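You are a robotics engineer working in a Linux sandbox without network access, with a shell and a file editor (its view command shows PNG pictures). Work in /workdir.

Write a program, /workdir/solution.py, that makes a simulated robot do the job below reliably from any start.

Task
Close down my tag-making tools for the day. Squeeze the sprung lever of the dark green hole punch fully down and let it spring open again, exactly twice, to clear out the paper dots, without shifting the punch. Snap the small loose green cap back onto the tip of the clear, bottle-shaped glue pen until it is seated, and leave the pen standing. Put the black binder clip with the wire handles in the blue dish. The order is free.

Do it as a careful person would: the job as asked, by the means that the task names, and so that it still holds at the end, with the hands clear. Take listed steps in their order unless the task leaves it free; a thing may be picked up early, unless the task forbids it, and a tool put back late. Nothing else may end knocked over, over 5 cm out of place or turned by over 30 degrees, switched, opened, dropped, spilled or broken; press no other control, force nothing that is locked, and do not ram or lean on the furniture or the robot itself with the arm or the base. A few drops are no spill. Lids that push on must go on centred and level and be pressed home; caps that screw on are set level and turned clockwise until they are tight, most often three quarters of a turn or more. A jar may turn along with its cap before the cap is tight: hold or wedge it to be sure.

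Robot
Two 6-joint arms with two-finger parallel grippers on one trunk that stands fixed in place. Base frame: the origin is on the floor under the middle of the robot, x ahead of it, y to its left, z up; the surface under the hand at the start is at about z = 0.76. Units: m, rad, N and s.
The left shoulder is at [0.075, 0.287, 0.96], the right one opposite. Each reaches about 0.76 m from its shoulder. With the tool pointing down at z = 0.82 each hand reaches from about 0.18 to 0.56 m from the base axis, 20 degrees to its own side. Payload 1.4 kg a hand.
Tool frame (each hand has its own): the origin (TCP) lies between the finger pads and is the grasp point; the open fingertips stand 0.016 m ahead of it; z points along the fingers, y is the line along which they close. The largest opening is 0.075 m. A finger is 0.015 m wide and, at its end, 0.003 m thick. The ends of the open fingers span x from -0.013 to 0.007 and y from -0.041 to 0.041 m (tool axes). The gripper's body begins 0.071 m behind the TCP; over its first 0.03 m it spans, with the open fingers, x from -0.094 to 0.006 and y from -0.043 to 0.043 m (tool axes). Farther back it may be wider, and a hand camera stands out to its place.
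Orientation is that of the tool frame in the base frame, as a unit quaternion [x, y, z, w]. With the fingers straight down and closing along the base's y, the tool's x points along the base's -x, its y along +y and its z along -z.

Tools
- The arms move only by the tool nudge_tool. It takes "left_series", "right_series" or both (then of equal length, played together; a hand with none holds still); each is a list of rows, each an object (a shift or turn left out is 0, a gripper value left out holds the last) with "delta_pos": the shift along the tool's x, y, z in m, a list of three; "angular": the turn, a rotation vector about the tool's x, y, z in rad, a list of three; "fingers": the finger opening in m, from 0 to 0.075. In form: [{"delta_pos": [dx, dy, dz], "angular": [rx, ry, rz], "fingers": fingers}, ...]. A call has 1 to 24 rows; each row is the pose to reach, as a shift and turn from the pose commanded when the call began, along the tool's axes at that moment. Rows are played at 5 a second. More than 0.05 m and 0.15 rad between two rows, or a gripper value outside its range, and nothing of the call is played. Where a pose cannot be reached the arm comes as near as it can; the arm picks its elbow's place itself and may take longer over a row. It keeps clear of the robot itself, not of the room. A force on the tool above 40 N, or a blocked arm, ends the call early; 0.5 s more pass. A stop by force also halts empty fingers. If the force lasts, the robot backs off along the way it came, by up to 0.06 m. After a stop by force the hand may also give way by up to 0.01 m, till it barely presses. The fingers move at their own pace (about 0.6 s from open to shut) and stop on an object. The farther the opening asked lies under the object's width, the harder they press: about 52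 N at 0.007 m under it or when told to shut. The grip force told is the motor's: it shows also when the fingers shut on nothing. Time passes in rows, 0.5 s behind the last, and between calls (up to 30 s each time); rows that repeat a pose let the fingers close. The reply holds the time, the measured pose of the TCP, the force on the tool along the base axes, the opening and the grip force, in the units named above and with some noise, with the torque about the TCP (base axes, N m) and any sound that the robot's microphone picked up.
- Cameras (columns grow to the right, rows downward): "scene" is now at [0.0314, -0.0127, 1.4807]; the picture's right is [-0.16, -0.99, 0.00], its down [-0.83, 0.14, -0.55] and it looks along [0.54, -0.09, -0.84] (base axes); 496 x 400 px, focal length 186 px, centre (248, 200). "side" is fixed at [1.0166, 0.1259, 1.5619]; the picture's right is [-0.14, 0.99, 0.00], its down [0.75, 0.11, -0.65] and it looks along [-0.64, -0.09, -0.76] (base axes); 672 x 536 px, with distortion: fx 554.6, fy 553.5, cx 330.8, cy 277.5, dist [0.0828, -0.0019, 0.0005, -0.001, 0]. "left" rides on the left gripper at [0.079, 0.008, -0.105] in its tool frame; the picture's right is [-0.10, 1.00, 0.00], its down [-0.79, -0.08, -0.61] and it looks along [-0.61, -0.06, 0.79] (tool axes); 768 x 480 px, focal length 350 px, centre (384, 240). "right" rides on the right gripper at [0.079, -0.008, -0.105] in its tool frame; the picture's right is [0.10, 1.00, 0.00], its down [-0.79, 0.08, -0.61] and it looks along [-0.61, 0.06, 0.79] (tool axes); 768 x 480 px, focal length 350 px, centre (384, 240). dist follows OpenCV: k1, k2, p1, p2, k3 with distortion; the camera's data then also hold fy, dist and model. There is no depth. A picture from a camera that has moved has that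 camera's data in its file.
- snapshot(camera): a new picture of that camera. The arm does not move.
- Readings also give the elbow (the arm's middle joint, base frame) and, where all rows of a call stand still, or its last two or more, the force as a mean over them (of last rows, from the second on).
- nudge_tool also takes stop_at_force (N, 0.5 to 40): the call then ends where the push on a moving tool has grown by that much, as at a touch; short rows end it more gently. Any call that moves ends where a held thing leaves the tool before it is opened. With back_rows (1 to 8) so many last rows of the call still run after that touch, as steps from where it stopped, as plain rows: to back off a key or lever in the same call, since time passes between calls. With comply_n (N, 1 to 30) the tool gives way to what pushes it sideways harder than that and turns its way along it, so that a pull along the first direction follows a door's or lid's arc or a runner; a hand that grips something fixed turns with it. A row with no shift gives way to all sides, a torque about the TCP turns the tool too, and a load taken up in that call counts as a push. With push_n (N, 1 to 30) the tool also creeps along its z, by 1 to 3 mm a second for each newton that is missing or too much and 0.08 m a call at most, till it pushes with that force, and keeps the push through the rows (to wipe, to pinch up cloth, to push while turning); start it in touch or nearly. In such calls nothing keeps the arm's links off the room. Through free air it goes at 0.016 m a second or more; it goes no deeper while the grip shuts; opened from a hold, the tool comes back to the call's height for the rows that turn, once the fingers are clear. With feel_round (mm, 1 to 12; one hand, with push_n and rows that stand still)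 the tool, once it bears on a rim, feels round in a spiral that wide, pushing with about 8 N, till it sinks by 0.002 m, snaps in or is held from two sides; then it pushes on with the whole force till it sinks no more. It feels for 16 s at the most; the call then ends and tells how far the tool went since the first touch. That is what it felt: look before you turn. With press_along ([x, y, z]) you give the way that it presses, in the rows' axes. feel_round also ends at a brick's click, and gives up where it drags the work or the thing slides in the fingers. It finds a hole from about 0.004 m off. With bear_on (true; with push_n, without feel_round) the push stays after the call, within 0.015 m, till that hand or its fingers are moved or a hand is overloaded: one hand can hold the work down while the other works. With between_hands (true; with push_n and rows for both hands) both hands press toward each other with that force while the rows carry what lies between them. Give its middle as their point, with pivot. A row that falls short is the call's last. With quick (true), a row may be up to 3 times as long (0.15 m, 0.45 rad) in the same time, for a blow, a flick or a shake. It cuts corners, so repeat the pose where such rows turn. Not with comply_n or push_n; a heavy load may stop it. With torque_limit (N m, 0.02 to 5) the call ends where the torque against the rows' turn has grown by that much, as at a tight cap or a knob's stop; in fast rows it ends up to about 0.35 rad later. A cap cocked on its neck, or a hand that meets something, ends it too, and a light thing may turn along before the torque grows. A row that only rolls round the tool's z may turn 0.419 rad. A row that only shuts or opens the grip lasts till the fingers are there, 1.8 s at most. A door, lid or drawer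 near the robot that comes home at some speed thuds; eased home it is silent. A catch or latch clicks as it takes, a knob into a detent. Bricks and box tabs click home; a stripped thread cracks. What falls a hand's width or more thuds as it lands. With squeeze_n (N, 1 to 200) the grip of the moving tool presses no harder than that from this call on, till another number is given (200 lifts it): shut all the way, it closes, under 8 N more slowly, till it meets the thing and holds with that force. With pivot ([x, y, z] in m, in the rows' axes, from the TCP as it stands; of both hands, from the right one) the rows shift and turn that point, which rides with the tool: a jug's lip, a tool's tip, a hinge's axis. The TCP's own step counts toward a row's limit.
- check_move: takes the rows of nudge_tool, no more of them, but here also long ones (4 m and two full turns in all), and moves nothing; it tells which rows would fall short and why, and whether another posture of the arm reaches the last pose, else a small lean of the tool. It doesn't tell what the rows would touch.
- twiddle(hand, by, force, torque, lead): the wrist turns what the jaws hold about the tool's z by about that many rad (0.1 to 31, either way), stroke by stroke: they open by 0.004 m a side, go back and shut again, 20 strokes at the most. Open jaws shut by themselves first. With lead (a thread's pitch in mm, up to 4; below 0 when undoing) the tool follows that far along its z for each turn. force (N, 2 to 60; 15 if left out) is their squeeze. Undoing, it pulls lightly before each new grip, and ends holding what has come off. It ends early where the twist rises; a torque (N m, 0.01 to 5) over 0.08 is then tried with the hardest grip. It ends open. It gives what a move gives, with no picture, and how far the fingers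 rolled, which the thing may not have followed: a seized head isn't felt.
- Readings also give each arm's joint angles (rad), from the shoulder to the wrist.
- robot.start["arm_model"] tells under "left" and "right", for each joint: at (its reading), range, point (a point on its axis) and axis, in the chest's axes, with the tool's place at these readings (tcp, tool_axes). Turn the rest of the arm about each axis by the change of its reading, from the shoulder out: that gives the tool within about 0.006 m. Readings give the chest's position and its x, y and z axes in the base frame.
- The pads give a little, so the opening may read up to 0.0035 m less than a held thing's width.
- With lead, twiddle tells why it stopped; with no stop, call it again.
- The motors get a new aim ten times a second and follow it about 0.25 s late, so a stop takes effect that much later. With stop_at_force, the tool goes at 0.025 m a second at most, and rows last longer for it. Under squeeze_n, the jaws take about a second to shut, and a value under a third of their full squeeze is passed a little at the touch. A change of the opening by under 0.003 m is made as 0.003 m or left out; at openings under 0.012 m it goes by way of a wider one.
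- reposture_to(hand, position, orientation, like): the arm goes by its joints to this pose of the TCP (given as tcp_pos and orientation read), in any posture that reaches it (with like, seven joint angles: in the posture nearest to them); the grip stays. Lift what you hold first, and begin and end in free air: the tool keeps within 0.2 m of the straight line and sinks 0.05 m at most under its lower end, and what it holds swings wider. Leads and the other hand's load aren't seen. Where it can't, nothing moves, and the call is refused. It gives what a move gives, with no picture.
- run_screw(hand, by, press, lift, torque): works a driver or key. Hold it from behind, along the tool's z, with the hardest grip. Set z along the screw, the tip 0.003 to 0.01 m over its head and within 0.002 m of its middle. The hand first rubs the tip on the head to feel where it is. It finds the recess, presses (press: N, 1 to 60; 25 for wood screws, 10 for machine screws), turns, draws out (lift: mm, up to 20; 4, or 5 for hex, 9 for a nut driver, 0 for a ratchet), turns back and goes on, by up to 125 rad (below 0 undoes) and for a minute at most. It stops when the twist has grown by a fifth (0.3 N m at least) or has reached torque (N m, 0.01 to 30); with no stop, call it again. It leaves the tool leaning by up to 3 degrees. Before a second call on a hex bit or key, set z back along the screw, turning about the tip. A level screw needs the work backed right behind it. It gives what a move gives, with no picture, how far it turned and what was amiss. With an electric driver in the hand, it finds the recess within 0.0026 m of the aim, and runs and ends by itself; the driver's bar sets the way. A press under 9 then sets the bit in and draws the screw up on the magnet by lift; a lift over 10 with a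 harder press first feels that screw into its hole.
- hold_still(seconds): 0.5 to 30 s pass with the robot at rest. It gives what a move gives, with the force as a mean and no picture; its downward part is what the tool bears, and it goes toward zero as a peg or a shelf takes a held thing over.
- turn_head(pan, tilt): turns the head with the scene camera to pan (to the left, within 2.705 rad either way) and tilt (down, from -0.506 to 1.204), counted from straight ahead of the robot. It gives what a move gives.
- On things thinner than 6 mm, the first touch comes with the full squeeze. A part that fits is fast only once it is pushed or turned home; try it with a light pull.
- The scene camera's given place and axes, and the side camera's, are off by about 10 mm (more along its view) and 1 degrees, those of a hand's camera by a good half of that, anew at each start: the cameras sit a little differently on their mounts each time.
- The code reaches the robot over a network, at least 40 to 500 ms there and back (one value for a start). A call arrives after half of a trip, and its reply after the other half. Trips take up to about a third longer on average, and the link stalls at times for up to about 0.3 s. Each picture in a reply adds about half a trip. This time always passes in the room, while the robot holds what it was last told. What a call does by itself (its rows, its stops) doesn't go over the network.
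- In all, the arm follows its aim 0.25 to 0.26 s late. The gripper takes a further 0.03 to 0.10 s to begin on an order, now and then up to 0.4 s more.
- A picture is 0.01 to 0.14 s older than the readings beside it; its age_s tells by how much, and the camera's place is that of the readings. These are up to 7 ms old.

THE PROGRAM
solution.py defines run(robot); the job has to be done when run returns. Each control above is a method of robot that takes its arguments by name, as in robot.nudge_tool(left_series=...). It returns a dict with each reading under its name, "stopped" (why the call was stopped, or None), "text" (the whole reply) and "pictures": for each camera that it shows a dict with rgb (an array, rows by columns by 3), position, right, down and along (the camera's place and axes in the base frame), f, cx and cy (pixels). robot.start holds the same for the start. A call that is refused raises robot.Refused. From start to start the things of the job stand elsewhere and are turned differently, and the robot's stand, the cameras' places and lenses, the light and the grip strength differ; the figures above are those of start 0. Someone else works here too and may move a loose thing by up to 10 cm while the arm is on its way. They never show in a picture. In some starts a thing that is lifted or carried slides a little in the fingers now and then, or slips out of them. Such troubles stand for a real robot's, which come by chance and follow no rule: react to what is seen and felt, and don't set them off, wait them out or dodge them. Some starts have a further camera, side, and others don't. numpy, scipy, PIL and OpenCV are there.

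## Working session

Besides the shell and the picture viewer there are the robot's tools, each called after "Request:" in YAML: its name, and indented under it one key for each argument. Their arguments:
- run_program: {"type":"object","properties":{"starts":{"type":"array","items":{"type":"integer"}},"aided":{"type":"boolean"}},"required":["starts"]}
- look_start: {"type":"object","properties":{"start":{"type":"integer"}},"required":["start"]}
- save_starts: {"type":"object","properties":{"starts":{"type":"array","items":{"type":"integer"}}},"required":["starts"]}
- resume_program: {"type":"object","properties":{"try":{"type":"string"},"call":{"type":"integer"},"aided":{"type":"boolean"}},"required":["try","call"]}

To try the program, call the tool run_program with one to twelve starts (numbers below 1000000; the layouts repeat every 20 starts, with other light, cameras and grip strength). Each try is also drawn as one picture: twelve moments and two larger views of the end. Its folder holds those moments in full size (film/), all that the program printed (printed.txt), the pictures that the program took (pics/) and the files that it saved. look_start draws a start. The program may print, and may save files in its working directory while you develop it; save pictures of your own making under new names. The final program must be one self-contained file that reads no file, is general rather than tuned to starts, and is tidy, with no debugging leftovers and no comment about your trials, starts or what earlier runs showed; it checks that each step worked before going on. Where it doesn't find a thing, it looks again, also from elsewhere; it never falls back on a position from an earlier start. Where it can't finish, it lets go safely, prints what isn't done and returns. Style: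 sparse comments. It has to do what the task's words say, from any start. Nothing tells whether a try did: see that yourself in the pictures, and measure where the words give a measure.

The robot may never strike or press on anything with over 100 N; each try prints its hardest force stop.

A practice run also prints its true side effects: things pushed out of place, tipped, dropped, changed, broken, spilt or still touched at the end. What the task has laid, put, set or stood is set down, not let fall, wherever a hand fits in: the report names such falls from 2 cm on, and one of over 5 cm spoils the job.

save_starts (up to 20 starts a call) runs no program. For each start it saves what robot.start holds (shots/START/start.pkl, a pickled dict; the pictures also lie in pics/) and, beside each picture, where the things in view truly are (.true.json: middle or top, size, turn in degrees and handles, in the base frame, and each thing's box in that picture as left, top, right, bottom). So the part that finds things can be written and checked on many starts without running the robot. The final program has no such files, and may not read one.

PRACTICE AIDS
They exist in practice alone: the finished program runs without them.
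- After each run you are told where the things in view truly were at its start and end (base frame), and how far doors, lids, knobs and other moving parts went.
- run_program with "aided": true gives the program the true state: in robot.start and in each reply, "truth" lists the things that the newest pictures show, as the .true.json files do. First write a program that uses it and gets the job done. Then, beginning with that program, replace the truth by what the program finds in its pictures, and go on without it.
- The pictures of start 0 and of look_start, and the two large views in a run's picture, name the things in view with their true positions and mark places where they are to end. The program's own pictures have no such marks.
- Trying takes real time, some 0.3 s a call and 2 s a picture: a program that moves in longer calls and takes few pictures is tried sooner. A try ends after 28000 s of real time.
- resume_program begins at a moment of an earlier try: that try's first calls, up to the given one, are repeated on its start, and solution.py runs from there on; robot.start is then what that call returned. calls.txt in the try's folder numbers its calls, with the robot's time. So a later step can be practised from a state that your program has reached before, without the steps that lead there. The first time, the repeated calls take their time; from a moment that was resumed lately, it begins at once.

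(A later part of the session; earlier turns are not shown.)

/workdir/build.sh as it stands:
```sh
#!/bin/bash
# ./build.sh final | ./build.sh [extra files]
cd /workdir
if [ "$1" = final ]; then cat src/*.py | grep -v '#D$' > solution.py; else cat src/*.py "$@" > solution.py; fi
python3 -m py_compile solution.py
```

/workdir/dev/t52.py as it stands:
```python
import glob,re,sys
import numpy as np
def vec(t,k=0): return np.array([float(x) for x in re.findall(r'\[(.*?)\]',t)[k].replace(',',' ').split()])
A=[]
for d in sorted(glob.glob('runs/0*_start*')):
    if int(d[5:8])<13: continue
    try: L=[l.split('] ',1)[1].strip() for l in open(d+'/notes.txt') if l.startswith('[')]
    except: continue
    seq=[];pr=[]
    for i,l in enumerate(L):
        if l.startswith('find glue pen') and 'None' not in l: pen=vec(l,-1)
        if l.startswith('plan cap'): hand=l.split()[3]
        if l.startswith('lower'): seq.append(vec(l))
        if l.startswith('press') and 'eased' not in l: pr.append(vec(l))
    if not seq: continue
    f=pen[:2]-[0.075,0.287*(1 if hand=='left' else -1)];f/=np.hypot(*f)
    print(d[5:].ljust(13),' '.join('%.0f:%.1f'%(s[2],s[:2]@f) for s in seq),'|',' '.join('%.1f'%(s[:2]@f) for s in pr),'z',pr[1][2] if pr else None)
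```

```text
truly, at the start (base frame, m): punch lever middle [0.333, -0.191, 0.81], turned to -0.0 degrees (shut 0.0, open 22.0); glue pen middle [0.484, -0.078, 0.817], turned -177.0 degrees; binder clip middle [0.452, 0.066, 0.768], turned -134.0 degrees; blue sorting dish middle [0.532, 0.134, 0.776], turned 154.0 degrees; art brush middle [0.35, -0.612, 0.765], turned -45.0 degrees; rose-gold stapler middle [0.437, -0.382, 0.774], turned -32.0 degrees; pale yellow card middle [0.456, -0.495, 0.76], turned -141.0 degrees; staple magazine middle [0.444, -0.373, 0.774], turned to -0.0 degrees (shut 0.0, open 4.0); stapler arm middle [0.461, -0.359, 0.774], turned to -0.0 degrees (shut 0.0, open 7.0); cap of the glue pen middle [0.481, -0.014, 0.769], turned -135.0 degrees; brown kraft card middle [0.475, -0.388, 0.76], turned -101.0 degrees; cut-out tea card middle [0.488, -0.555, 0.764], turned -149.0 degrees; one-hole punch middle [0.322, -0.18, 0.78], turned -135.0 degrees; open white scrap box middle [0.512, -0.565, 0.782], turned -139.0 degrees; narrow dust flap of the white box middle [0.553, -0.515, 0.81], turned to -0.0 degrees (shut 155.0, open 0.0); piece of inked corrugated board middle [0.55, -0.486, 0.762], turned -135.0 degrees
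truly, at the end (base frame, m): punch lever middle [0.333, -0.191, 0.81], turned to -0.0 degrees (shut 0.0, open 22.0); glue pen middle [0.485, -0.081, 0.817], turned -177.0 degrees; binder clip middle [0.536, 0.131, 0.772], turned -109.0 degrees; blue sorting dish middle [0.532, 0.134, 0.776], turned 154.0 degrees; strip of white gauze middle [0.223, -0.477, 0.761], its own corners [[0.257, -0.412, 0.761], [0.16, -0.521, 0.76], [0.187, -0.544, 0.76], [0.283, -0.434, 0.762]], 96% lying open; art brush middle [0.35, -0.612, 0.765], turned -45.0 degrees; rose-gold stapler middle [0.437, -0.382, 0.774], turned -32.0 degrees; staple magazine middle [0.444, -0.373, 0.774], turned to -0.0 degrees (shut 0.0, open 4.0); pale yellow card middle [0.456, -0.495, 0.76], turned -141.0 degrees; stapler arm middle [0.461, -0.359, 0.774], turned to -0.0 degrees (shut 0.0, open 7.0); brown kraft card middle [0.475, -0.388, 0.76], turned -101.0 degrees; cut-out tea card middle [0.488, -0.555, 0.764], turned -149.0 degrees; open white scrap box middle [0.512, -0.565, 0.782], turned -139.0 degrees; narrow dust flap of the white box middle [0.553, -0.515, 0.81], turned to -0.0 degrees (shut 155.0, open 0.0); one-hole punch middle [0.322, -0.18, 0.78], turned -135.0 degrees; piece of inked corrugated board middle [0.55, -0.486, 0.762], turned -135.0 degrees
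truly, parts that move: punch lever turns from 0 (shut) to 22 (open) degrees: -0 at the start, -0 to 22 on the way, -0 at the end; staple magazine turns from 0 (shut) to 4 (open) degrees: -0 at the start, -0 to -0 on the way, -0 at the end; stapler arm turns from 0 (shut) to 7 (open) degrees: -0 at the start, -0 to -0 on the way, -0 at the end; narrow dust flap of the white box turns from 155 (shut) to 0 (open) degrees: -0 at the start, -0 to -0 on the way, -0 at the end; barcode flap of the game carton turns from -5 (shut) to 150 (open) degrees: -0 at the start, -0 to -0 on the way, -0 at the end; blue side tab of the game carton turns from -5 (shut) to 150 (open) degrees: -0 at the start, -0 to -0 on the way, -0 at the end

start 132: the program ran to its end; ended at 252 s after 172 calls; force stops 0; side effects: none; picture: runs/028_start132/film.png
truly, at the start (base frame, m): punch lever middle [0.262, -0.191, 0.81], turned to -0.0 degrees (shut 0.0, open 22.0); glue pen middle [0.347, -0.17, 0.817], turned 0.0 degrees; binder clip middle [0.546, 0.045, 0.768], turned -134.0 degrees; blue sorting dish middle [0.537, 0.198, 0.776], turned -37.0 degrees; one-hole punch middle [0.251, -0.18, 0.78], turned -135.0 degrees; cap of the glue pen middle [0.41, -0.014, 0.769], turned -135.0 degrees; stapler arm middle [0.39, -0.359, 0.774], turned to -0.0 degrees (shut 0.0, open 7.0); staple magazine middle [0.373, -0.373, 0.774], turned to -0.0 degrees (shut 0.0, open 4.0); rose-gold stapler middle [0.366, -0.382, 0.774], turned -32.0 degrees; cream hang card with a checked header middle [0.511, -0.235, 0.762], turned -130.0 degrees; brown kraft card middle [0.404, -0.388, 0.76], turned -101.0 degrees; plain white card middle [0.538, -0.244, 0.76], turned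 -142.0 degrees; aged tan card middle [0.477, -0.356, 0.761], turned -180.0 degrees; blue side tab of the game carton middle [0.591, -0.14, 0.772], turned to -0.0 degrees (shut -5.0, open 150.0); strip of tape backing middle [0.485, -0.381, 0.762], its own corners [[0.486, -0.366, 0.763], [0.475, -0.392, 0.762], [0.482, -0.396, 0.762], [0.493, -0.368, 0.763]], 100% lying open; windmill postage stamp middle [0.587, -0.266, 0.762], turned -131.0 degrees
truly, at the end (base frame, m): punch lever middle [0.262, -0.191, 0.81], turned to -0.0 degrees (shut 0.0, open 22.0); glue pen middle [0.347, -0.171, 0.817], turned 0.0 degrees; binder clip middle [0.544, 0.197, 0.772], turned -103.0 degrees; blue sorting dish middle [0.537, 0.198, 0.776], turned -37.0 degrees; rose-gold stapler middle [0.366, -0.382, 0.774], turned -32.0 degrees; pale yellow card middle [0.385, -0.495, 0.76], turned -141.0 degrees; art brush middle [0.279, -0.612, 0.765], turned -45.0 degrees; staple magazine middle [0.373, -0.373, 0.774], turned to -0.0 degrees (shut 0.0, open 4.0); stapler arm middle [0.39, -0.359, 0.774], turned to -0.0 degrees (shut 0.0, open 7.0); brown kraft card middle [0.404, -0.388, 0.76], turned -101.0 degrees; cut-out tea card middle [0.417, -0.555, 0.764], turned -149.0 degrees; narrow dust flap of the white box middle [0.482, -0.515, 0.81], turned to -0.0 degrees (shut 155.0, open 0.0); open white scrap box middle [0.442, -0.565, 0.782], turned -139.0 degrees; piece of inked corrugated board middle [0.479, -0.486, 0.762], turned -135.0 degrees; strip of peeled liner middle [0.475, -0.496, 0.764], turned -152.0 degrees; cut-out ticket card middle [0.455, -0.595, 0.764], turned -123.0 degrees
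truly, parts that move: punch lever turns from 0 (shut) to 22 (open) degrees: -0 at the start, -0 to 22 on the way, -0 at the end; stapler arm turns from 0 (shut) to 7 (open) degrees: -0 at the start, -0 to -0 on the way, -0 at the end; staple magazine turns from 0 (shut) to 4 (open) degrees: -0 at the start, -0 to -0 on the way, -0 at the end; blue side tab of the game carton turns from -5 (shut) to 150 (open) degrees: -0 at the start, -0 to -0 on the way, -0 at the end; narrow dust flap of the white box turns from 155 (shut) to 0 (open) degrees: -0 at the start, -0 to -0 on the way, -0 at the end; barcode flap of the game carton turns from -5 (shut) to 150 (open) degrees: -0 at the start, -0 to -0 on the way, -0 at the end

start 133: the program ran to its end; ended at 285 s after 170 calls; force stops 0; side effects: none; picture: runs/028_start133/film.png
truly, at the start (base frame, m): punch lever middle [0.297, -0.226, 0.81], turned to -0.0 degrees (shut 0.0, open 22.0); glue pen middle [0.385, -0.194, 0.817], turned 170.0 degrees; binder clip middle [0.503, 0.149, 0.768], turned -91.0 degrees; blue sorting dish middle [0.643, 0.127, 0.776], turned 49.0 degrees; one-hole punch middle [0.286, -0.216, 0.78], turned -135.0 degrees; cap of the glue pen middle [0.445, -0.049, 0.769], turned -135.0 degrees; stapler arm middle [0.426, -0.394, 0.774], turned to -0.0 degrees (shut 0.0, open 7.0); staple magazine middle [0.408, -0.408, 0.774], turned to -0.0 degrees (shut 0.0, open 4.0); rose-gold stapler middle [0.402, -0.417, 0.774], turned -32.0 degrees; cream hang card with a checked header middle [0.547, -0.27, 0.762], turned -130.0 degrees; plain white card middle [0.573, -0.279, 0.76], turned -142.0 degrees; brown kraft card middle [0.439, -0.424, 0.76], turned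 -101.0 degrees; aged tan card middle [0.512, -0.391, 0.761], turned -180.0 degrees; blue side tab of the game carton middle [0.626, -0.175, 0.772], turned to -0.0 degrees (shut -5.0, open 150.0); strip of tape backing middle [0.52, -0.416, 0.762], its own corners [[0.522, -0.402, 0.763], [0.51, -0.427, 0.762], [0.517, -0.432, 0.762], [0.528, -0.404, 0.763]], 100% lying open; windmill postage stamp middle [0.622, -0.301, 0.762], turned -131.0 degrees
truly, at the end (base frame, m): punch lever middle [0.298, -0.226, 0.81], turned to -0.0 degrees (shut 0.0, open 22.0); glue pen middle [0.386, -0.195, 0.817], turned 171.0 degrees; binder clip middle [0.648, 0.126, 0.772], turned -106.0 degrees; blue sorting dish middle [0.643, 0.127, 0.776], turned 49.0 degrees; strip of white gauze middle [0.187, -0.513, 0.761], its own corners [[0.221, -0.447, 0.761], [0.124, -0.556, 0.76], [0.152, -0.579, 0.76], [0.248, -0.469, 0.762]], 96% lying open; rose-gold stapler middle [0.402, -0.417, 0.774], turned -32.0 degrees; staple magazine middle [0.408, -0.408, 0.774], turned to -0.0 degrees (shut 0.0, open 4.0); pale yellow card middle [0.421, -0.53, 0.76], turned -141.0 degrees; stapler arm middle [0.426, -0.394, 0.774], turned to -0.0 degrees (shut 0.0, open 7.0); art brush middle [0.315, -0.647, 0.765], turned -45.0 degrees; brown kraft card middle [0.439, -0.424, 0.76], turned -101.0 degrees; cut-out tea card middle [0.452, -0.59, 0.764], turned -149.0 degrees; narrow dust flap of the white box middle [0.518, -0.55, 0.81], turned to -0.0 degrees (shut 155.0, open 0.0); open white scrap box middle [0.477, -0.601, 0.782], turned -139.0 degrees; cap of the glue pen middle [0.386, -0.195, 0.87], turned -147.0 degrees; piece of inked corrugated board middle [0.515, -0.522, 0.762], turned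 -135.0 degrees
truly, parts that move: punch lever turns from 0 (shut) to 22 (open) degrees: -0 at the start, -0 to 22 on the way, -0 at the end; stapler arm turns from 0 (shut) to 7 (open) degrees: -0 at the start, -0 to -0 on the way, -0 at the end; staple magazine turns from 0 (shut) to 4 (open) degrees: -0 at the start, -0 to -0 on the way, -0 at the end; blue side tab of the game carton turns from -5 (shut) to 150 (open) degrees: -0 at the start, -0 to -0 on the way, -0 at the end; narrow dust flap of the white box turns from 155 (shut) to 0 (open) degrees: -0 at the start, -0 to -0 on the way, -0 at the end; barcode flap of the game carton turns from -5 (shut) to 150 (open) degrees: -0 at the start, -0 to -0 on the way, -0 at the end

start 134: the program ran to its end; ended at 261 s after 175 calls; force stops 0; side effects: none; picture: runs/028_start134/film.png
truly, at the start (base frame, m): punch lever middle [0.333, -0.12, 0.81], turned to -0.0 degrees (shut 0.0, open 22.0); glue pen middle [0.557, 0.014, 0.817], turned -157.0 degrees; binder clip middle [0.409, 0.108, 0.768], turned -82.0 degrees; blue sorting dish middle [0.566, 0.215, 0.776], turned -118.0 degrees; one-hole punch middle [0.322, -0.11, 0.78], turned -135.0 degrees; stapler arm middle [0.461, -0.288, 0.774], turned to -0.0 degrees (shut 0.0, open 7.0); staple magazine middle [0.444, -0.302, 0.774], turned to -0.0 degrees (shut 0.0, open 4.0); cap of the glue pen middle [0.481, 0.057, 0.769], turned -135.0 degrees; rose-gold stapler middle [0.437, -0.311, 0.774], turned -32.0 degrees; brown kraft card middle [0.475, -0.318, 0.76], turned -101.0 degrees; cream hang card with a checked header middle [0.582, -0.164, 0.762], turned -130.0 degrees; aged tan card middle [0.547, -0.285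, 0.761], turned -180.0 degrees; plain white card middle [0.608, -0.173, 0.76], turned -142.0 degrees; strip of white gauze middle [0.223, -0.407, 0.761], its own corners [[0.257, -0.341, 0.761], [0.16, -0.45, 0.76], [0.187, -0.473, 0.76], [0.283, -0.363, 0.762]], 96% lying open; strip of tape backing middle [0.555, -0.31, 0.762], its own corners [[0.557, -0.296, 0.763], [0.546, -0.321, 0.762], [0.552, -0.326, 0.762], [0.564, -0.298, 0.763]], 100% lying open; blue side tab of the game carton middle [0.661, -0.069, 0.772], turned to -0.0 degrees (shut -5.0, open 150.0)
truly, at the end (base frame, m): punch lever middle [0.333, -0.12, 0.81], turned to -0.0 degrees (shut 0.0, open 22.0); glue pen middle [0.558, 0.015, 0.817], turned -157.0 degrees; binder clip middle [0.571, 0.213, 0.772], turned -99.0 degrees; blue sorting dish middle [0.566, 0.215, 0.776], turned -118.0 degrees; strip of white gauze middle [0.223, -0.407, 0.761], its own corners [[0.257, -0.341, 0.761], [0.16, -0.45, 0.76], [0.187, -0.473, 0.76], [0.283, -0.363, 0.762]], 96% lying open; art brush middle [0.35, -0.541, 0.765], turned -45.0 degrees; pale yellow card middle [0.456, -0.424, 0.76], turned -141.0 degrees; rose-gold stapler middle [0.437, -0.311, 0.774], turned -32.0 degrees; cut-out tea card middle [0.488, -0.484, 0.764], turned -149.0 degrees; staple magazine middle [0.444, -0.302, 0.774], turned to -0.0 degrees (shut 0.0, open 4.0); open white scrap box middle [0.512, -0.495, 0.782], turned -139.0 degrees; narrow dust flap of the white box middle [0.553, -0.445, 0.81], turned to -0.0 degrees (shut 155.0, open 0.0); stapler arm middle [0.461, -0.288, 0.774], turned to -0.0 degrees (shut 0.0, open 7.0); cut-out ticket card middle [0.525, -0.524, 0.764], turned -123.0 degrees; brown kraft card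 middle [0.475, -0.318, 0.76], turned -101.0 degrees; strip of peeled liner middle [0.545, -0.426, 0.764], turned -152.0 degrees
truly, parts that move: punch lever turns from 0 (shut) to 22 (open) degrees: -0 at the start, -0 to 22 on the way, -0 at the end; stapler arm turns from 0 (shut) to 7 (open) degrees: -0 at the start, -0 to -0 on the way, -0 at the end; staple magazine turns from 0 (shut) to 4 (open) degrees: -0 at the start, -0 to -0 on the way, -0 at the end; blue side tab of the game carton turns from -5 (shut) to 150 (open) degrees: -0 at the start, -0 to -0 on the way, -0 at the end; narrow dust flap of the white box turns from 155 (shut) to 0 (open) degrees: -0 at the start, -0 to -0 on the way, -0 at the end; barcode flap of the game carton turns from -5 (shut) to 150 (open) degrees: -0 at the start, -0 to -0 on the way, -0 at the end

start 135: the program ran to its end; ended at 283 s after 185 calls; force stops 0; side effects: none; picture: runs/028_start135/film.png
truly, at the start (base frame, m): punch lever middle [0.57, -0.15, 0.81], turned to -0.0 degrees (shut 0.0, open 22.0); glue pen middle [0.42, -0.022, 0.817], turned 6.0 degrees; binder clip middle [0.451, 0.147, 0.768], turned 57.0 degrees; blue sorting dish middle [0.623, 0.196, 0.776], turned -10.0 degrees; cap of the glue pen middle [0.55, 0.08, 0.769], turned -90.0 degrees; one-hole punch middle [0.555, -0.15, 0.78], turned -90.0 degrees
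truly, at the end (base frame, m): punch lever middle [0.571, -0.15, 0.81], turned to -0.0 degrees (shut 0.0, open 22.0); glue pen middle [0.418, -0.024, 0.817], turned 6.0 degrees; binder clip middle [0.615, 0.195, 0.772], turned 78.0 degrees; blue sorting dish middle [0.622, 0.196, 0.776], turned -10.0 degrees
truly, parts that move: punch lever turns from 0 (shut) to 22 (open) degrees: -0 at the start, -0 to 22 on the way, -0 at the end; blue side tab of the game carton turns from -5 (shut) to 150 (open) degrees: -0 at the start, -0 to -0 on the way, -0 at the end; barcode flap of the game carton turns from -5 (shut) to 150 (open) degrees: -0 at the start, -0 to -0 on the way, -0 at the end; stapler arm turns from 0 (shut) to 7 (open) degrees: -0 at the start, -0 to -0 on the way, -0 at the end; staple magazine turns from 0 (shut) to 4 (open) degrees: -0 at the start, -0 to -0 on the way, -0 at the end

start 136: the program ran to its end; ended at 286 s after 182 calls; force stops 0; side effects: none; picture: runs/028_start136/film.png
truly, at the start (base frame, m): punch lever middle [0.297, -0.156, 0.81], turned to -0.0 degrees (shut 0.0, open 22.0); glue pen middle [0.324, -0.02, 0.817], turned 78.0 degrees; binder clip middle [0.575, 0.052, 0.768], turned 49.0 degrees; blue sorting dish middle [0.489, 0.164, 0.776], turned -103.0 degrees; one-hole punch middle [0.286, -0.145, 0.78], turned -135.0 degrees; cap of the glue pen middle [0.445, 0.021, 0.769], turned -135.0 degrees; stapler arm middle [0.426, -0.324, 0.774], turned to -0.0 degrees (shut 0.0, open 7.0); staple magazine middle [0.408, -0.338, 0.774], turned to -0.0 degrees (shut 0.0, open 4.0); rose-gold stapler middle [0.402, -0.347, 0.774], turned -32.0 degrees; cream hang card with a checked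 header middle [0.547, -0.199, 0.762], turned -130.0 degrees; brown kraft card middle [0.439, -0.353, 0.76], turned -101.0 degrees; plain white card middle [0.573, -0.209, 0.76], turned -142.0 degrees; aged tan card middle [0.512, -0.32, 0.761], turned -180.0 degrees; strip of tape backing middle [0.52, -0.346, 0.762], its own corners [[0.522, -0.331, 0.763], [0.51, -0.357, 0.762], [0.517, -0.361, 0.762], [0.528, -0.333, 0.763]], 100% lying open; blue side tab of the game carton middle [0.626, -0.104, 0.772], turned to -0.0 degrees (shut -5.0, open 150.0); windmill postage stamp middle [0.622, -0.23, 0.762], turned -131.0 degrees
truly, at the end (base frame, m): punch lever middle [0.298, -0.155, 0.81], turned to -0.0 degrees (shut 0.0, open 22.0); glue pen middle [0.324, -0.02, 0.817], turned 78.0 degrees; binder clip middle [0.482, 0.165, 0.772], turned 72.0 degrees; blue sorting dish middle [0.489, 0.164, 0.776], turned -103.0 degrees; art brush middle [0.315, -0.576, 0.765], turned -45.0 degrees; pale yellow card middle [0.421, -0.46, 0.76], turned -141.0 degrees; rose-gold stapler middle [0.402, -0.347, 0.774], turned -32.0 degrees; cut-out tea card middle [0.452, -0.519, 0.764], turned -149.0 degrees; staple magazine middle [0.408, -0.338, 0.774], turned to -0.0 degrees (shut 0.0, open 4.0); open white scrap box middle [0.477, -0.53, 0.782], turned -139.0 degrees; narrow dust flap of the white box middle [0.518, -0.48, 0.81], turned to -0.0 degrees (shut 155.0, open 0.0); stapler arm middle [0.426, -0.324, 0.774], turned to -0.0 degrees (shut 0.0, open 7.0); brown kraft card middle [0.439, -0.353, 0.76], turned -101.0 degrees; cut-out ticket card middle [0.49, -0.56, 0.764], turned -123.0 degrees; strip of peeled liner middle [0.51, -0.461, 0.764], turned -152.0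 degrees; piece of inked corrugated board middle [0.515, -0.451, 0.762], turned -135.0 degrees
truly, parts that move: punch lever turns from 0 (shut) to 22 (open) degrees: -0 at the start, -0 to 22 on the way, -0 at the end; stapler arm turns from 0 (shut) to 7 (open) degrees: -0 at the start, -0 to -0 on the way, -0 at the end; staple magazine turns from 0 (shut) to 4 (open) degrees: -0 at the start, -0 to -0 on the way, -0 at the end; blue side tab of the game carton turns from -5 (shut) to 150 (open) degrees: -0 at the start, -0 to -0 on the way, -0 at the end; narrow dust flap of the white box turns from 155 (shut) to 0 (open) degrees: -0 at the start, -0 to -0 on the way, -0 at the end; barcode flap of the game carton turns from -5 (shut) to 150 (open) degrees: -0 at the start, -0 to -0 on the way, -0 at the end

start 137: the program ran to its end; ended at 301 s after 171 calls; force stops 0; side effects: none; picture: runs/028_start137/film.png
truly, at the start (base frame, m): punch lever middle [0.297, -0.085, 0.81], turned to -0.0 degrees (shut 0.0, open 22.0); glue pen middle [0.365, 0.066, 0.817], turned -98.0 degrees; binder clip middle [0.644, 0.193, 0.768], turned 85.0 degrees; blue sorting dish middle [0.545, 0.284, 0.776], turned -149.0 degrees; art brush middle [0.315, -0.506, 0.765], turned -45.0 degrees; cap of the glue pen middle [0.445, 0.092, 0.769], turned -135.0 degrees; pale yellow card middle [0.421, -0.389, 0.76], turned -141.0 degrees; rose-gold stapler middle [0.402, -0.276, 0.774], turned -32.0 degrees; cut-out tea card middle [0.452, -0.449, 0.764], turned -149.0 degrees; staple magazine middle [0.408, -0.267, 0.774], turned to -0.0 degrees (shut 0.0, open 4.0); narrow dust flap of the white box middle [0.518, -0.409, 0.81], turned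 to -0.0 degrees (shut 155.0, open 0.0); open white scrap box middle [0.477, -0.459, 0.782], turned -139.0 degrees; stapler arm middle [0.426, -0.253, 0.774], turned to -0.0 degrees (shut 0.0, open 7.0); brown kraft card middle [0.439, -0.282, 0.76], turned -101.0 degrees; cut-out ticket card middle [0.49, -0.489, 0.764], turned -123.0 degrees; strip of peeled liner middle [0.51, -0.39, 0.764], turned -152.0 degrees
truly, at the end (base frame, m): punch lever middle [0.298, -0.085, 0.81], turned to -0.0 degrees (shut 0.0, open 22.0); glue pen middle [0.365, 0.066, 0.817], turned -97.0 degrees; binder clip middle [0.537, 0.283, 0.772], turned 88.0 degrees; blue sorting dish middle [0.544, 0.283, 0.776], turned -149.0 degrees; art brush middle [0.315, -0.506, 0.765], turned -45.0 degrees; pale yellow card middle [0.421, -0.389, 0.76], turned -141.0 degrees; cut-out tea card middle [0.452, -0.449, 0.764], turned -149.0 degrees; open white scrap box middle [0.477, -0.459, 0.782], turned -139.0 degrees; rose-gold stapler middle [0.402, -0.276, 0.774], turned -32.0 degrees; cut-out ticket card middle [0.49, -0.489, 0.764], turned -123.0 degrees; narrow dust flap of the white box middle [0.518, -0.409, 0.81], turned to -0.0 degrees (shut 155.0, open 0.0); staple magazine middle [0.408, -0.267, 0.774], turned to -0.0 degrees (shut 0.0, open 4.0); cap of the craft glue middle [0.574, -0.433, 0.884], turned 177.0 degrees; strip of peeled liner middle [0.51, -0.39, 0.764], turned -152.0 degrees; brown kraft card middle [0.439, -0.282, 0.76], turned -101.0 degrees; piece of inked corrugated board middle [0.515, -0.38, 0.762], turned -135.0 degrees
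truly, parts that move: punch lever turns from 0 (shut) to 22 (open) degrees: -0 at the start, -0 to 22 on the way, -0 at the end; staple magazine turns from 0 (shut) to 4 (open) degrees: -0 at the start, -0 to -0 on the way, -0 at the end; narrow dust flap of the white box turns from 155 (shut) to 0 (open) degrees: -0 at the start, -0 to -0 on the way, -0 at the end; stapler arm turns from 0 (shut) to 7 (open) degrees: -0 at the start, -0 to -0 on the way, -0 at the end; blue side tab of the game carton turns from -5 (shut) to 150 (open) degrees: -0 at the start, -0 to -0 on the way, -0 at the end; barcode flap of the game carton turns from -5 (shut) to 150 (open) degrees: -0 at the start, -0 to -0 on the way, -0 at the end

start 138: the program ran to its end; ended at 330 s after 172 calls; force stops 0; side effects: none; picture: runs/028_start138/film.png
truly, at the start (base frame, m): punch lever middle [0.297, -0.085, 0.81], turned to -0.0 degrees (shut 0.0, open 22.0); glue pen middle [0.455, 0.021, 0.817], turned -166.0 degrees; binder clip middle [0.39, 0.163, 0.768], turned -33.0 degrees; blue sorting dish middle [0.666, 0.378, 0.776], turned -180.0 degrees; one-hole punch middle [0.286, -0.074, 0.78], turned -135.0 degrees; cap of the glue pen middle [0.445, 0.092, 0.769], turned -135.0 degrees; stapler arm middle [0.426, -0.253, 0.774], turned to -0.0 degrees (shut 0.0, open 7.0); staple magazine middle [0.408, -0.267, 0.774], turned to -0.0 degrees (shut 0.0, open 4.0); rose-gold stapler middle [0.402, -0.276, 0.774], turned -32.0 degrees; cream hang card with a checked header middle [0.547, -0.128, 0.762], turned -130.0 degrees; brown kraft card middle [0.439, -0.282, 0.76], turned -101.0 degrees; plain white card middle [0.573, -0.138, 0.76], turned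 -142.0 degrees; aged tan card middle [0.512, -0.25, 0.761], turned -180.0 degrees; strip of tape backing middle [0.52, -0.275, 0.762], its own corners [[0.522, -0.26, 0.763], [0.51, -0.286, 0.762], [0.517, -0.29, 0.762], [0.528, -0.262, 0.763]], 100% lying open; blue side tab of the game carton middle [0.626, -0.033, 0.772], turned to -0.0 degrees (shut -5.0, open 150.0); strip of white gauze middle [0.187, -0.371, 0.761], its own corners [[0.221, -0.306, 0.761], [0.124, -0.415, 0.76], [0.152, -0.438, 0.76], [0.248, -0.328, 0.762]], 96% lying open
truly, at the end (base frame, m): punch lever middle [0.298, -0.085, 0.81], turned to -0.0 degrees (shut 0.0, open 22.0); glue pen middle [0.455, 0.019, 0.817], turned -165.0 degrees; binder clip middle [0.672, 0.378, 0.772], turned -82.0 degrees; blue sorting dish middle [0.666, 0.378, 0.776], turned -180.0 degrees; art brush middle [0.315, -0.506, 0.765], turned -45.0 degrees; strip of white gauze middle [0.187, -0.371, 0.761], its own corners [[0.221, -0.306, 0.761], [0.124, -0.415, 0.76], [0.152, -0.438, 0.76], [0.248, -0.328, 0.762]], 96% lying open; pale yellow card middle [0.421, -0.389, 0.76], turned -141.0 degrees; cut-out tea card middle [0.452, -0.449, 0.764], turned -149.0 degrees; open white scrap box middle [0.477, -0.459, 0.782], turned -139.0 degrees; cut-out ticket card middle [0.49, -0.489, 0.764], turned -123.0 degrees; narrow dust flap of the white box middle [0.518, -0.409, 0.81], turned to -0.0 degrees (shut 155.0, open 0.0); rose-gold stapler middle [0.402, -0.276, 0.774], turned -32.0 degrees; cap of the craft glue middle [0.574, -0.433, 0.884], turned 177.0 degrees; staple magazine middle [0.408, -0.267, 0.774], turned to -0.0 degrees (shut 0.0, open 4.0); strip of peeled liner middle [0.51, -0.39, 0.764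], turned -152.0 degrees; piece of inked corrugated board middle [0.515, -0.38, 0.762], turned -135.0 degrees
truly, parts that move: punch lever turns from 0 (shut) to 22 (open) degrees: -0 at the start, -0 to 22 on the way, -0 at the end; stapler arm turns from 0 (shut) to 7 (open) degrees: -0 at the start, -0 to -0 on the way, -0 at the end; staple magazine turns from 0 (shut) to 4 (open) degrees: -0 at the start, -0 to -0 on the way, -0 at the end; blue side tab of the game carton turns from -5 (shut) to 150 (open) degrees: -0 at the start, -0 to -0 on the way, -0 at the end; narrow dust flap of the white box turns from 155 (shut) to 0 (open) degrees: -0 at the start, -0 to -0 on the way, -0 at the end; barcode flap of the game carton turns from -5 (shut) to 150 (open) degrees: -0 at the start, -0 to -0 on the way, -0 at the end

start 139: the program ran to its end; ended at 261 s after 174 calls; force stops 0; side effects: none; picture: runs/028_start139/film.png
truly, at the start (base frame, m): punch lever middle [0.333, -0.191, 0.81], turned to -0.0 degrees (shut 0.0, open 22.0); glue pen middle [0.462, -0.144, 0.817], turned 3.0 degrees; binder clip middle [0.526, 0.082, 0.768], turned 74.0 degrees; blue sorting dish middle [0.614, 0.158, 0.776], turned 48.0 degrees; one-hole punch middle [0.322, -0.18, 0.78], turned -135.0 degrees; cap of the glue pen middle [0.481, -0.014, 0.769], turned -135.0 degrees; stapler arm middle [0.461, -0.359, 0.774], turned to -0.0 degrees (shut 0.0, open 7.0); staple magazine middle [0.444, -0.373, 0.774], turned to -0.0 degrees (shut 0.0, open 4.0); rose-gold stapler middle [0.437, -0.382, 0.774], turned -32.0 degrees; cream hang card with a checked header middle [0.582, -0.235, 0.762], turned -130.0 degrees; brown kraft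 card middle [0.475, -0.388, 0.76], turned -101.0 degrees; aged tan card middle [0.547, -0.356, 0.761], turned -180.0 degrees; plain white card middle [0.608, -0.244, 0.76], turned -142.0 degrees; strip of white gauze middle [0.223, -0.477, 0.761], its own corners [[0.257, -0.412, 0.761], [0.16, -0.521, 0.76], [0.187, -0.544, 0.76], [0.283, -0.434, 0.762]], 96% lying open; strip of tape backing middle [0.555, -0.381, 0.762], its own corners [[0.557, -0.366, 0.763], [0.546, -0.392, 0.762], [0.552, -0.396, 0.762], [0.564, -0.368, 0.763]], 100% lying open; blue side tab of the game carton middle [0.661, -0.14, 0.772], turned to -0.0 degrees (shut -5.0, open 150.0)
truly, at the end (base frame, m): punch lever middle [0.333, -0.191, 0.81], turned to -0.0 degrees (shut 0.0, open 22.0); glue pen middle [0.462, -0.144, 0.817], turned 3.0 degrees; binder clip middle [0.606, 0.16, 0.772], turned 75.0 degrees; blue sorting dish middle [0.614, 0.158, 0.776], turned 48.0 degrees; strip of white gauze middle [0.223, -0.477, 0.761], its own corners [[0.257, -0.412, 0.761], [0.16, -0.521, 0.76], [0.187, -0.544, 0.76], [0.283, -0.434, 0.762]], 96% lying open; art brush middle [0.35, -0.612, 0.765], turned -45.0 degrees; rose-gold stapler middle [0.437, -0.382, 0.774], turned -32.0 degrees; staple magazine middle [0.444, -0.373, 0.774], turned to -0.0 degrees (shut 0.0, open 4.0); pale yellow card middle [0.456, -0.495, 0.76], turned -141.0 degrees; stapler arm middle [0.461, -0.359, 0.774], turned to -0.0 degrees (shut 0.0, open 7.0); brown kraft card middle [0.475, -0.388, 0.76], turned -101.0 degrees; cut-out tea card middle [0.488, -0.555, 0.764], turned -149.0 degrees; open white scrap box middle [0.512, -0.565, 0.782], turned -139.0 degrees; narrow dust flap of the white box middle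 [0.553, -0.515, 0.81], turned to -0.0 degrees (shut 155.0, open 0.0); piece of inked corrugated board middle [0.55, -0.486, 0.762], turned -135.0 degrees; strip of peeled liner middle [0.545, -0.497, 0.764], turned -152.0 degrees
truly, parts that move: punch lever turns from 0 (shut) to 22 (open) degrees: -0 at the start, -0 to 22 on the way, -0 at the end; stapler arm turns from 0 (shut) to 7 (open) degrees: -0 at the start, -0 to -0 on the way, -0 at the end; staple magazine turns from 0 (shut) to 4 (open) degrees: -0 at the start, -0 to -0 on the way, -0 at the end; blue side tab of the game carton turns from -5 (shut) to 150 (open) degrees: -0 at the start, -0 to -0 on the way, -0 at the end; narrow dust flap of the white box turns from 155 (shut) to 0 (open) degrees: -0 at the start, -0 to -0 on the way, -0 at the end; barcode flap of the game carton turns from -5 (shut) to 150 (open) degrees: -0 at the start, -0 to -0 on the way, -0 at the end
```

```bash
cd /workdir && python3 sumry.py 028; cat runs/028_start*/printed.txt | head; python3 dev/t52.py | grep ^028
```

```text
028_start122 minlink 4|cap:0.84, 0.72, 0.6|pen:0.82|punch:0.87|clip:0.83|dish:0.86|cap 2.383|snap@9.0|@94 capped 0.91 1.0 [ 0.4 -0.1 0. ]|clip 0.27|@104 check binder clip 0.66 1.0 [ -2.1 6.8 -15.7] 0.57|drop 0.22|@111 low|blk0.89|punch 0.8 R|T|L25.0/29.9|T|L25.4/29.6|@174 capped 0.91 1.0 [-0.1 0.2 0. ]|blk0.9
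028_start125 minlink 4|cap:0.88, 0.76, 0.6|pen:0.8|punch:0.8|clip:0.85|dish:0.88|cap 1.218 R|snap@10.5|@94 capped 0.92 1.0 [0.4 0.3 0. ]|clip 0.23|@103 check binder clip 0.78 1.0 [-1.3 4. -0.6] 0.74|drop 0.22|@109 low|blk0.99|punch 0.8 R|T|L26.2/29.8|L26.0/29.6|@176 capped 0.92 1.0 [-0. -0.1 0. ]|blk1.03
028_start128 minlink 4|cap:0.89, 0.77, 0.6|pen:0.83|punch:0.87|clip:0.87|dish:0.9|cap 1.856|snap@10.5|@92 capped 0.9 1.0 [ 1.9 -0.4 0. ]|clip 0.08|drop 0.0|@108 low|blk1.02|punch 0.9 R|@124 check hole punch 0.88 0.39 [-1.8 0.5 73.2] 0.83|T|L25.4/30.1|T|L25.4/29.7|@171 capped 0.9 1.0 [-0.2 0.2 0. ]|blk1.02
028_start131 minlink 4|cap:0.89, 0.75, 0.6|pen:0.73|punch:0.83|clip:0.87|dish:0.89|cap 2.539|snap@9.0|@92 capped 0.91 1.0 [ 1.6 -2. 0. ]|clip 0.51|drop 0.0|@109 low|blk0.66|punch 0.9 R|T|L24.8/29.7|T|L24.5/29.9|@175 capped 0.91 1.0 [-0.2 -0.1 0. ]|blk0.69
028_start132 minlink 4|cap:0.89, 0.76, 0.6|pen:0.8|punch:0.84|clip:0.84|dish:0.9|cap 0.955 R|snap@7.5|@87 capped 0.93 1.0 [ 0.7 -1.2 0. ]|clip 0.05|drop 0.0|@102 low|blk0.66|punch 1.8 R|T|L24.4/30.3|T|L24.3/29.7|@169 capped 0.92 1.0 [-0.2 0.3 0. ]|blk0.66
028_start133 minlink 4|cap:0.87, 0.73, 0.6|pen:0.66|punch:0.87|clip:0.86|dish:0.9|cap 0.960 R|@54 held 0.98 [ 0.9 -1.3] 0.0112 0.93|snap@9.0|@82 capped 0.91 1.0 [ 1.1 -0.4 0. ]|clip 0.16|drop 0.0|@98 low|blk0.57|@111 REPLY ["right hand would fall short: row 8 (row 8: the arm would meet the robot's body; short by 0.01 m and 0.035 rad; no clear posture reaches the last pose from here; it does with the tool turned by [-0.227, 0.14,|@112 REPLY ["right hand would fall short: row 8 (row 8: the arm would meet the robot's body; short by 0.035 m and 0.105 rad; no clear posture reaches the last pose from here; it does with the tool turned by [-0.175, 0.19|@113 REPLY ["right hand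 would fall short: row 8 (row 8: the arm would meet the robot's body; short by 0.03 m and 0.105 rad; no clear posture reaches the last pose from here; it does with the tool turned by [-0.244, 0.07,|punch 1.3 R|@119 check hole punch 0.9 0.15 [-1. 0.5 59.9] 0.87|@121 check hole punch 0.93 0.34 [-1.1 -0.1 75.4] 0.91|T|L25.4/29.7|@142 check hole punch 0.92 0.32 [-0.8 0.1 69.4] 0.9|T|L25.3/29.8|@166 capped 0.91 1.0 [0. 0. 0.]|blk0.58
028_start134 minlink 3|cap:0.89, 0.74, 0.6|pen:0.8|punch:0.85|clip:0.88|dish:0.9|cap 1.993 R|axis 0.34 [-0.75 -0.5 0. ]|snap@9.0|@92 capped 0.83 1.0 [ 2.2 -0. 0. ]|clip 0.13|drop 0.0|@107 low|blk0.69|punch 1.0 R|T|L26.1/30.1|T|L26.0/29.7|@172 capped 0.84 1.0 [-0.1 0.2 0. ]|blk0.72
028_start135 minlink 5|cap:0.86, 0.72, 0.6|pen:0.58|punch:0.8|clip:0.85|dish:0.85|cap 1.136|@39 check glue pen 0.55 1.0 [ 1.6 -1.2 0. ] 0.55|snap@7.5|@96 capped 0.93 1.0 [-1.4 -2.1 0. ]|clip 0.03|@100 check glue pen 0.48 1.0 [ 2.1 -2. 0. ] 0.48|drop 0.22|@116 low|blk0.98|punch 1.9 R|@134 BLIND hole punch|@136 check hole punch 0.91 0.21 [-0.4 -1.9 69.6] 0.86|T|L27.1/24.2|@157 check hole punch 0.91 0.18 [ 0.2 -1.8 74.2] 0.86|T|L27.8/23.7|@181 capped 0.93 1.0 [0. 0. 0.]|blk1.02
028_start136 minlink 5|cap:0.89, 0.76, 0.6|pen:0.84|punch:0.81|clip:0.85|dish:0.89|cap 0.974|@55 held 0.99 [-0.7 -2.5] 0.0108 0.81|snap@7.5|@85 capped 0.93 1.0 [ 0.4 -0.1 0. ]|clip 0.04|@90 check binder clip 0.0 1.0 [0. 0. 0.] 0.0|@97 clip:0.83[0.5154 0.0292 1.907 ]|@97 AGAIN the binder clip did not show in its place|clip 0.13|@106 check binder clip 0.72 1.0 [-2. 5.8 39. ] 0.66|drop 0.0|@113 low|blk1.05|punch 0.8 R|T|L25.3/30.1|T|L25.4/30.2|@179 capped 0.93 1.0 [0.2 0.2 0. ]|blk1.02
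028_start137 minlink 2|cap:0.88, 0.73, 0.6|pen:0.75|punch:0.83|clip:0.84|dish:0.88|cap 1.926|snap@9.0|@89 capped 0.91 1.0 [0.4 0.1 0. ]|clip 0.25|drop 0.0|@103 low|blk1.18|punch 0.9 R|T|L25.3/29.6|T|L25.1/29.5|@167 capped 0.91 1.0 [0. 0. 0.]|blk1.16
028_start138 minlink 3|cap:0.88, 0.73, 0.6|pen:0.8|punch:0.83|clip:0.88|dish:0.9|cap 2.038|snap@10.5|@89 capped 0.92 1.0 [ 1. -1.3 0. ]|clip 0.42|drop 0.0|@103 low|blk0.58|punch 0.9 R|T|L26.6/29.8|T|L27.0/29.4|@169 capped 0.92 1.0 [0. 0.1 0. ]|blk0.58
028_start139 minlink 4|cap:0.88, 0.76, 0.6|pen:0.77|punch:0.87|clip:0.8|dish:0.9|cap 1.052 R|snap@9.0|@86 capped 0.9 1.0 [ 0.9 -0.2 0. ]|clip 0.56|drop 0.0|@104 low|blk0.92|punch 0.8 R|T|L26.7/29.9|T|L27.0/30.1|@170 capped 0.89 1.0 [0. 0. 0.]|blk0.91
028_start122  117:0.4 117:0.2 115:0.2 111:-1.5 109:-2.0 106:-1.3 106:0.0 104:1.8 103:1.9 | 1.4 1.1 1.1 0.3 0.6 0.7 0.5 z 101.5
028_start125  117:0.4 116:0.6 114:0.1 112:-0.4 108:-1.1 106:-0.2 105:0.5 102:0.8 | 1.6 0.7 1.4 0.1 0.6 1.1 0.6 0.4 z 100.7
028_start128  116:0.2 116:0.1 113:-1.1 112:-1.3 109:-1.7 106:-1.9 108:2.2 102:0.7 | 1.0 2.1 1.4 2.0 1.3 1.3 1.8 1.6 z 100.2
028_start131  118:-0.7 118:0.2 117:0.4 116:0.2 112:-1.0 111:-0.3 107:-0.4 107:1.0 102:0.6 | 1.1 0.9 1.8 2.4 1.8 1.2 1.4 z 101.5
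028_start132  119:-0.3 116:0.2 113:-1.1 112:1.3 110:0.8 107:-0.6 105:-0.8 103:0.4 | 1.3 0.6 1.1 1.5 1.9 1.1 z 100.1
028_start133  117:-0.4 115:1.1 112:-0.2 108:-1.3 106:-0.1 104:0.8 | 0.9 0.7 1.0 0.6 0.8 1.2 0.7 z 101.1
028_start134  119:0.3 119:0.3 118:0.1 117:0.1 112:-1.0 109:-1.0 109:1.0 109:0.9 106:0.4 102:-0.2 | 4.2 1.5 0.8 -0.6 1.0 1.3 0.1 z 101.8
028_start135  117:-0.2 117:1.5 117:1.5 117:1.5 117:-0.3 116:-0.4 114:0.2 108:-1.3 108:-1.3 105:-1.5 102:-0.9 | 1.8 1.5 1.1 1.3 0.6 0.4 z 101.1
028_start136  118:0.3 117:0.8 114:0.1 113:0.3 110:0.3 110:0.8 107:-0.4 106:-0.0 102:-1.0 | 0.2 0.8 0.5 0.3 0.4 0.2 z 101.3
028_start137  117:-0.4 117:0.1 113:-1.5 110:-1.6 110:-0.9 108:0.9 105:0.1 104:-0.3 | 1.7 1.2 0.9 0.3 0.6 0.4 0.5 z 101.2
028_start138  118:-0.2 116:-0.5 114:-0.9 112:-0.7 110:0.8 106:-0.3 106:1.7 105:0.9 103:0.7 | 1.3 1.1 0.8 1.7 1.7 1.6 0.6 0.6 z 101.2
028_start139  118:-0.3 116:-0.4 115:1.1 112:-0.8 110:-0.4 109:1.0 104:-0.8 103:-0.9 | 2.2 2.8 0.8 0.7 0.8 0.3 0.1 z 101.0
```

View /workdir/runs/028_start133/film.png

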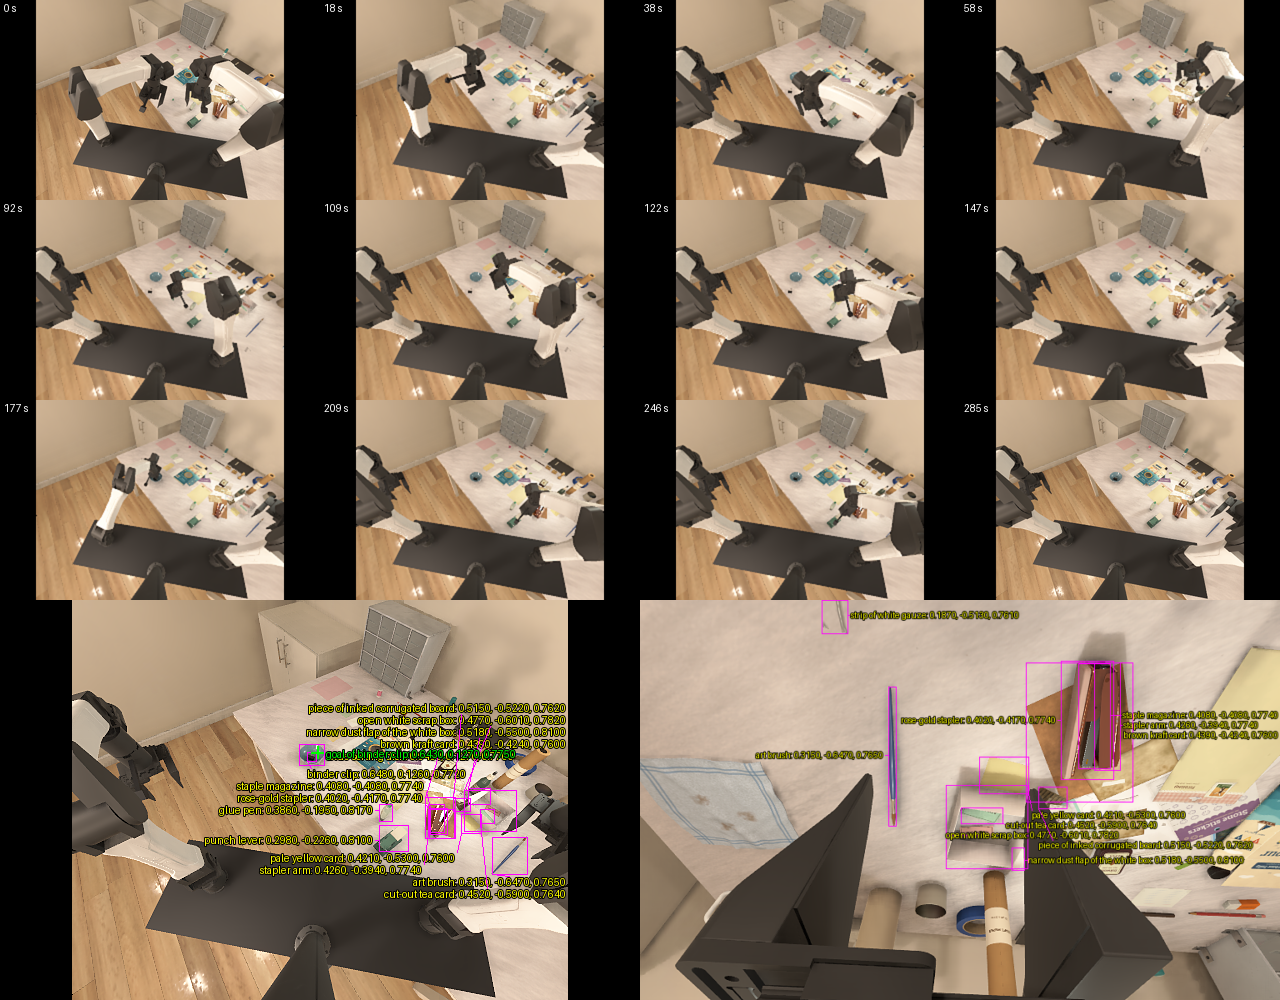

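```bash
cd /workdir && ./build.sh final && wc -l solution.py && grep -n -E 'note\(|_LOG|_tb|#D|open\(|pickle|truth' solution.py; python3 -m pyflakes solution.py 2>&1 | head; awk 'length>120{print FILENAME": "FNR": "length}' solution.py; grep -n '#' solution.py
```

```text
1600 solution.py
python3.13: No module named pyflakes
solution.py: 636: 123
solution.py: 748: 128
solution.py: 1182: 123
solution.py: 1335: 125
solution.py: 1340: 127
solution.py: 1418: 121
19:ELBOW = 0.55  # with a straighter elbow the force that is reckoned from the motors runs wild
30:# ---------------------------------------------------------------- geometry
157:# ---------------------------------------------------------------- cameras and calibration
487:# ---------------------------------------------------------------- finding things
685:# ---------------------------------------------------------------- motion
689:LEAD = 0.138  # with its aim any farther from the hand, the robot takes the arm to be blocked
693:TOE = np.array([0.0073, 0, 0.0158])  # the corner of the fingertips that is lowest when they lean
932:# ---------------------------------------------------------------- the job
934:# Where a hand looks from: heading towards the other arm, radius, height, lean, twist.
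940:SHORT = 0.0013  # a sinking hand holds the cap this much short of its aim
964:    # ------------------------------------------------------------ looking
1087:    # ------------------------------------------------------------ planning
1142:    # ------------------------------------------------------------ taking up and putting back
1173:    # ------------------------------------------------------------ the cap
1367:    # ------------------------------------------------------------ the clip
1496:    # ------------------------------------------------------------ the punch
1533:                arm.aim, arm.unsure, shares = stood, True, []  # the robot now aims at where the hand stood
1562:    # ------------------------------------------------------------ the whole
```

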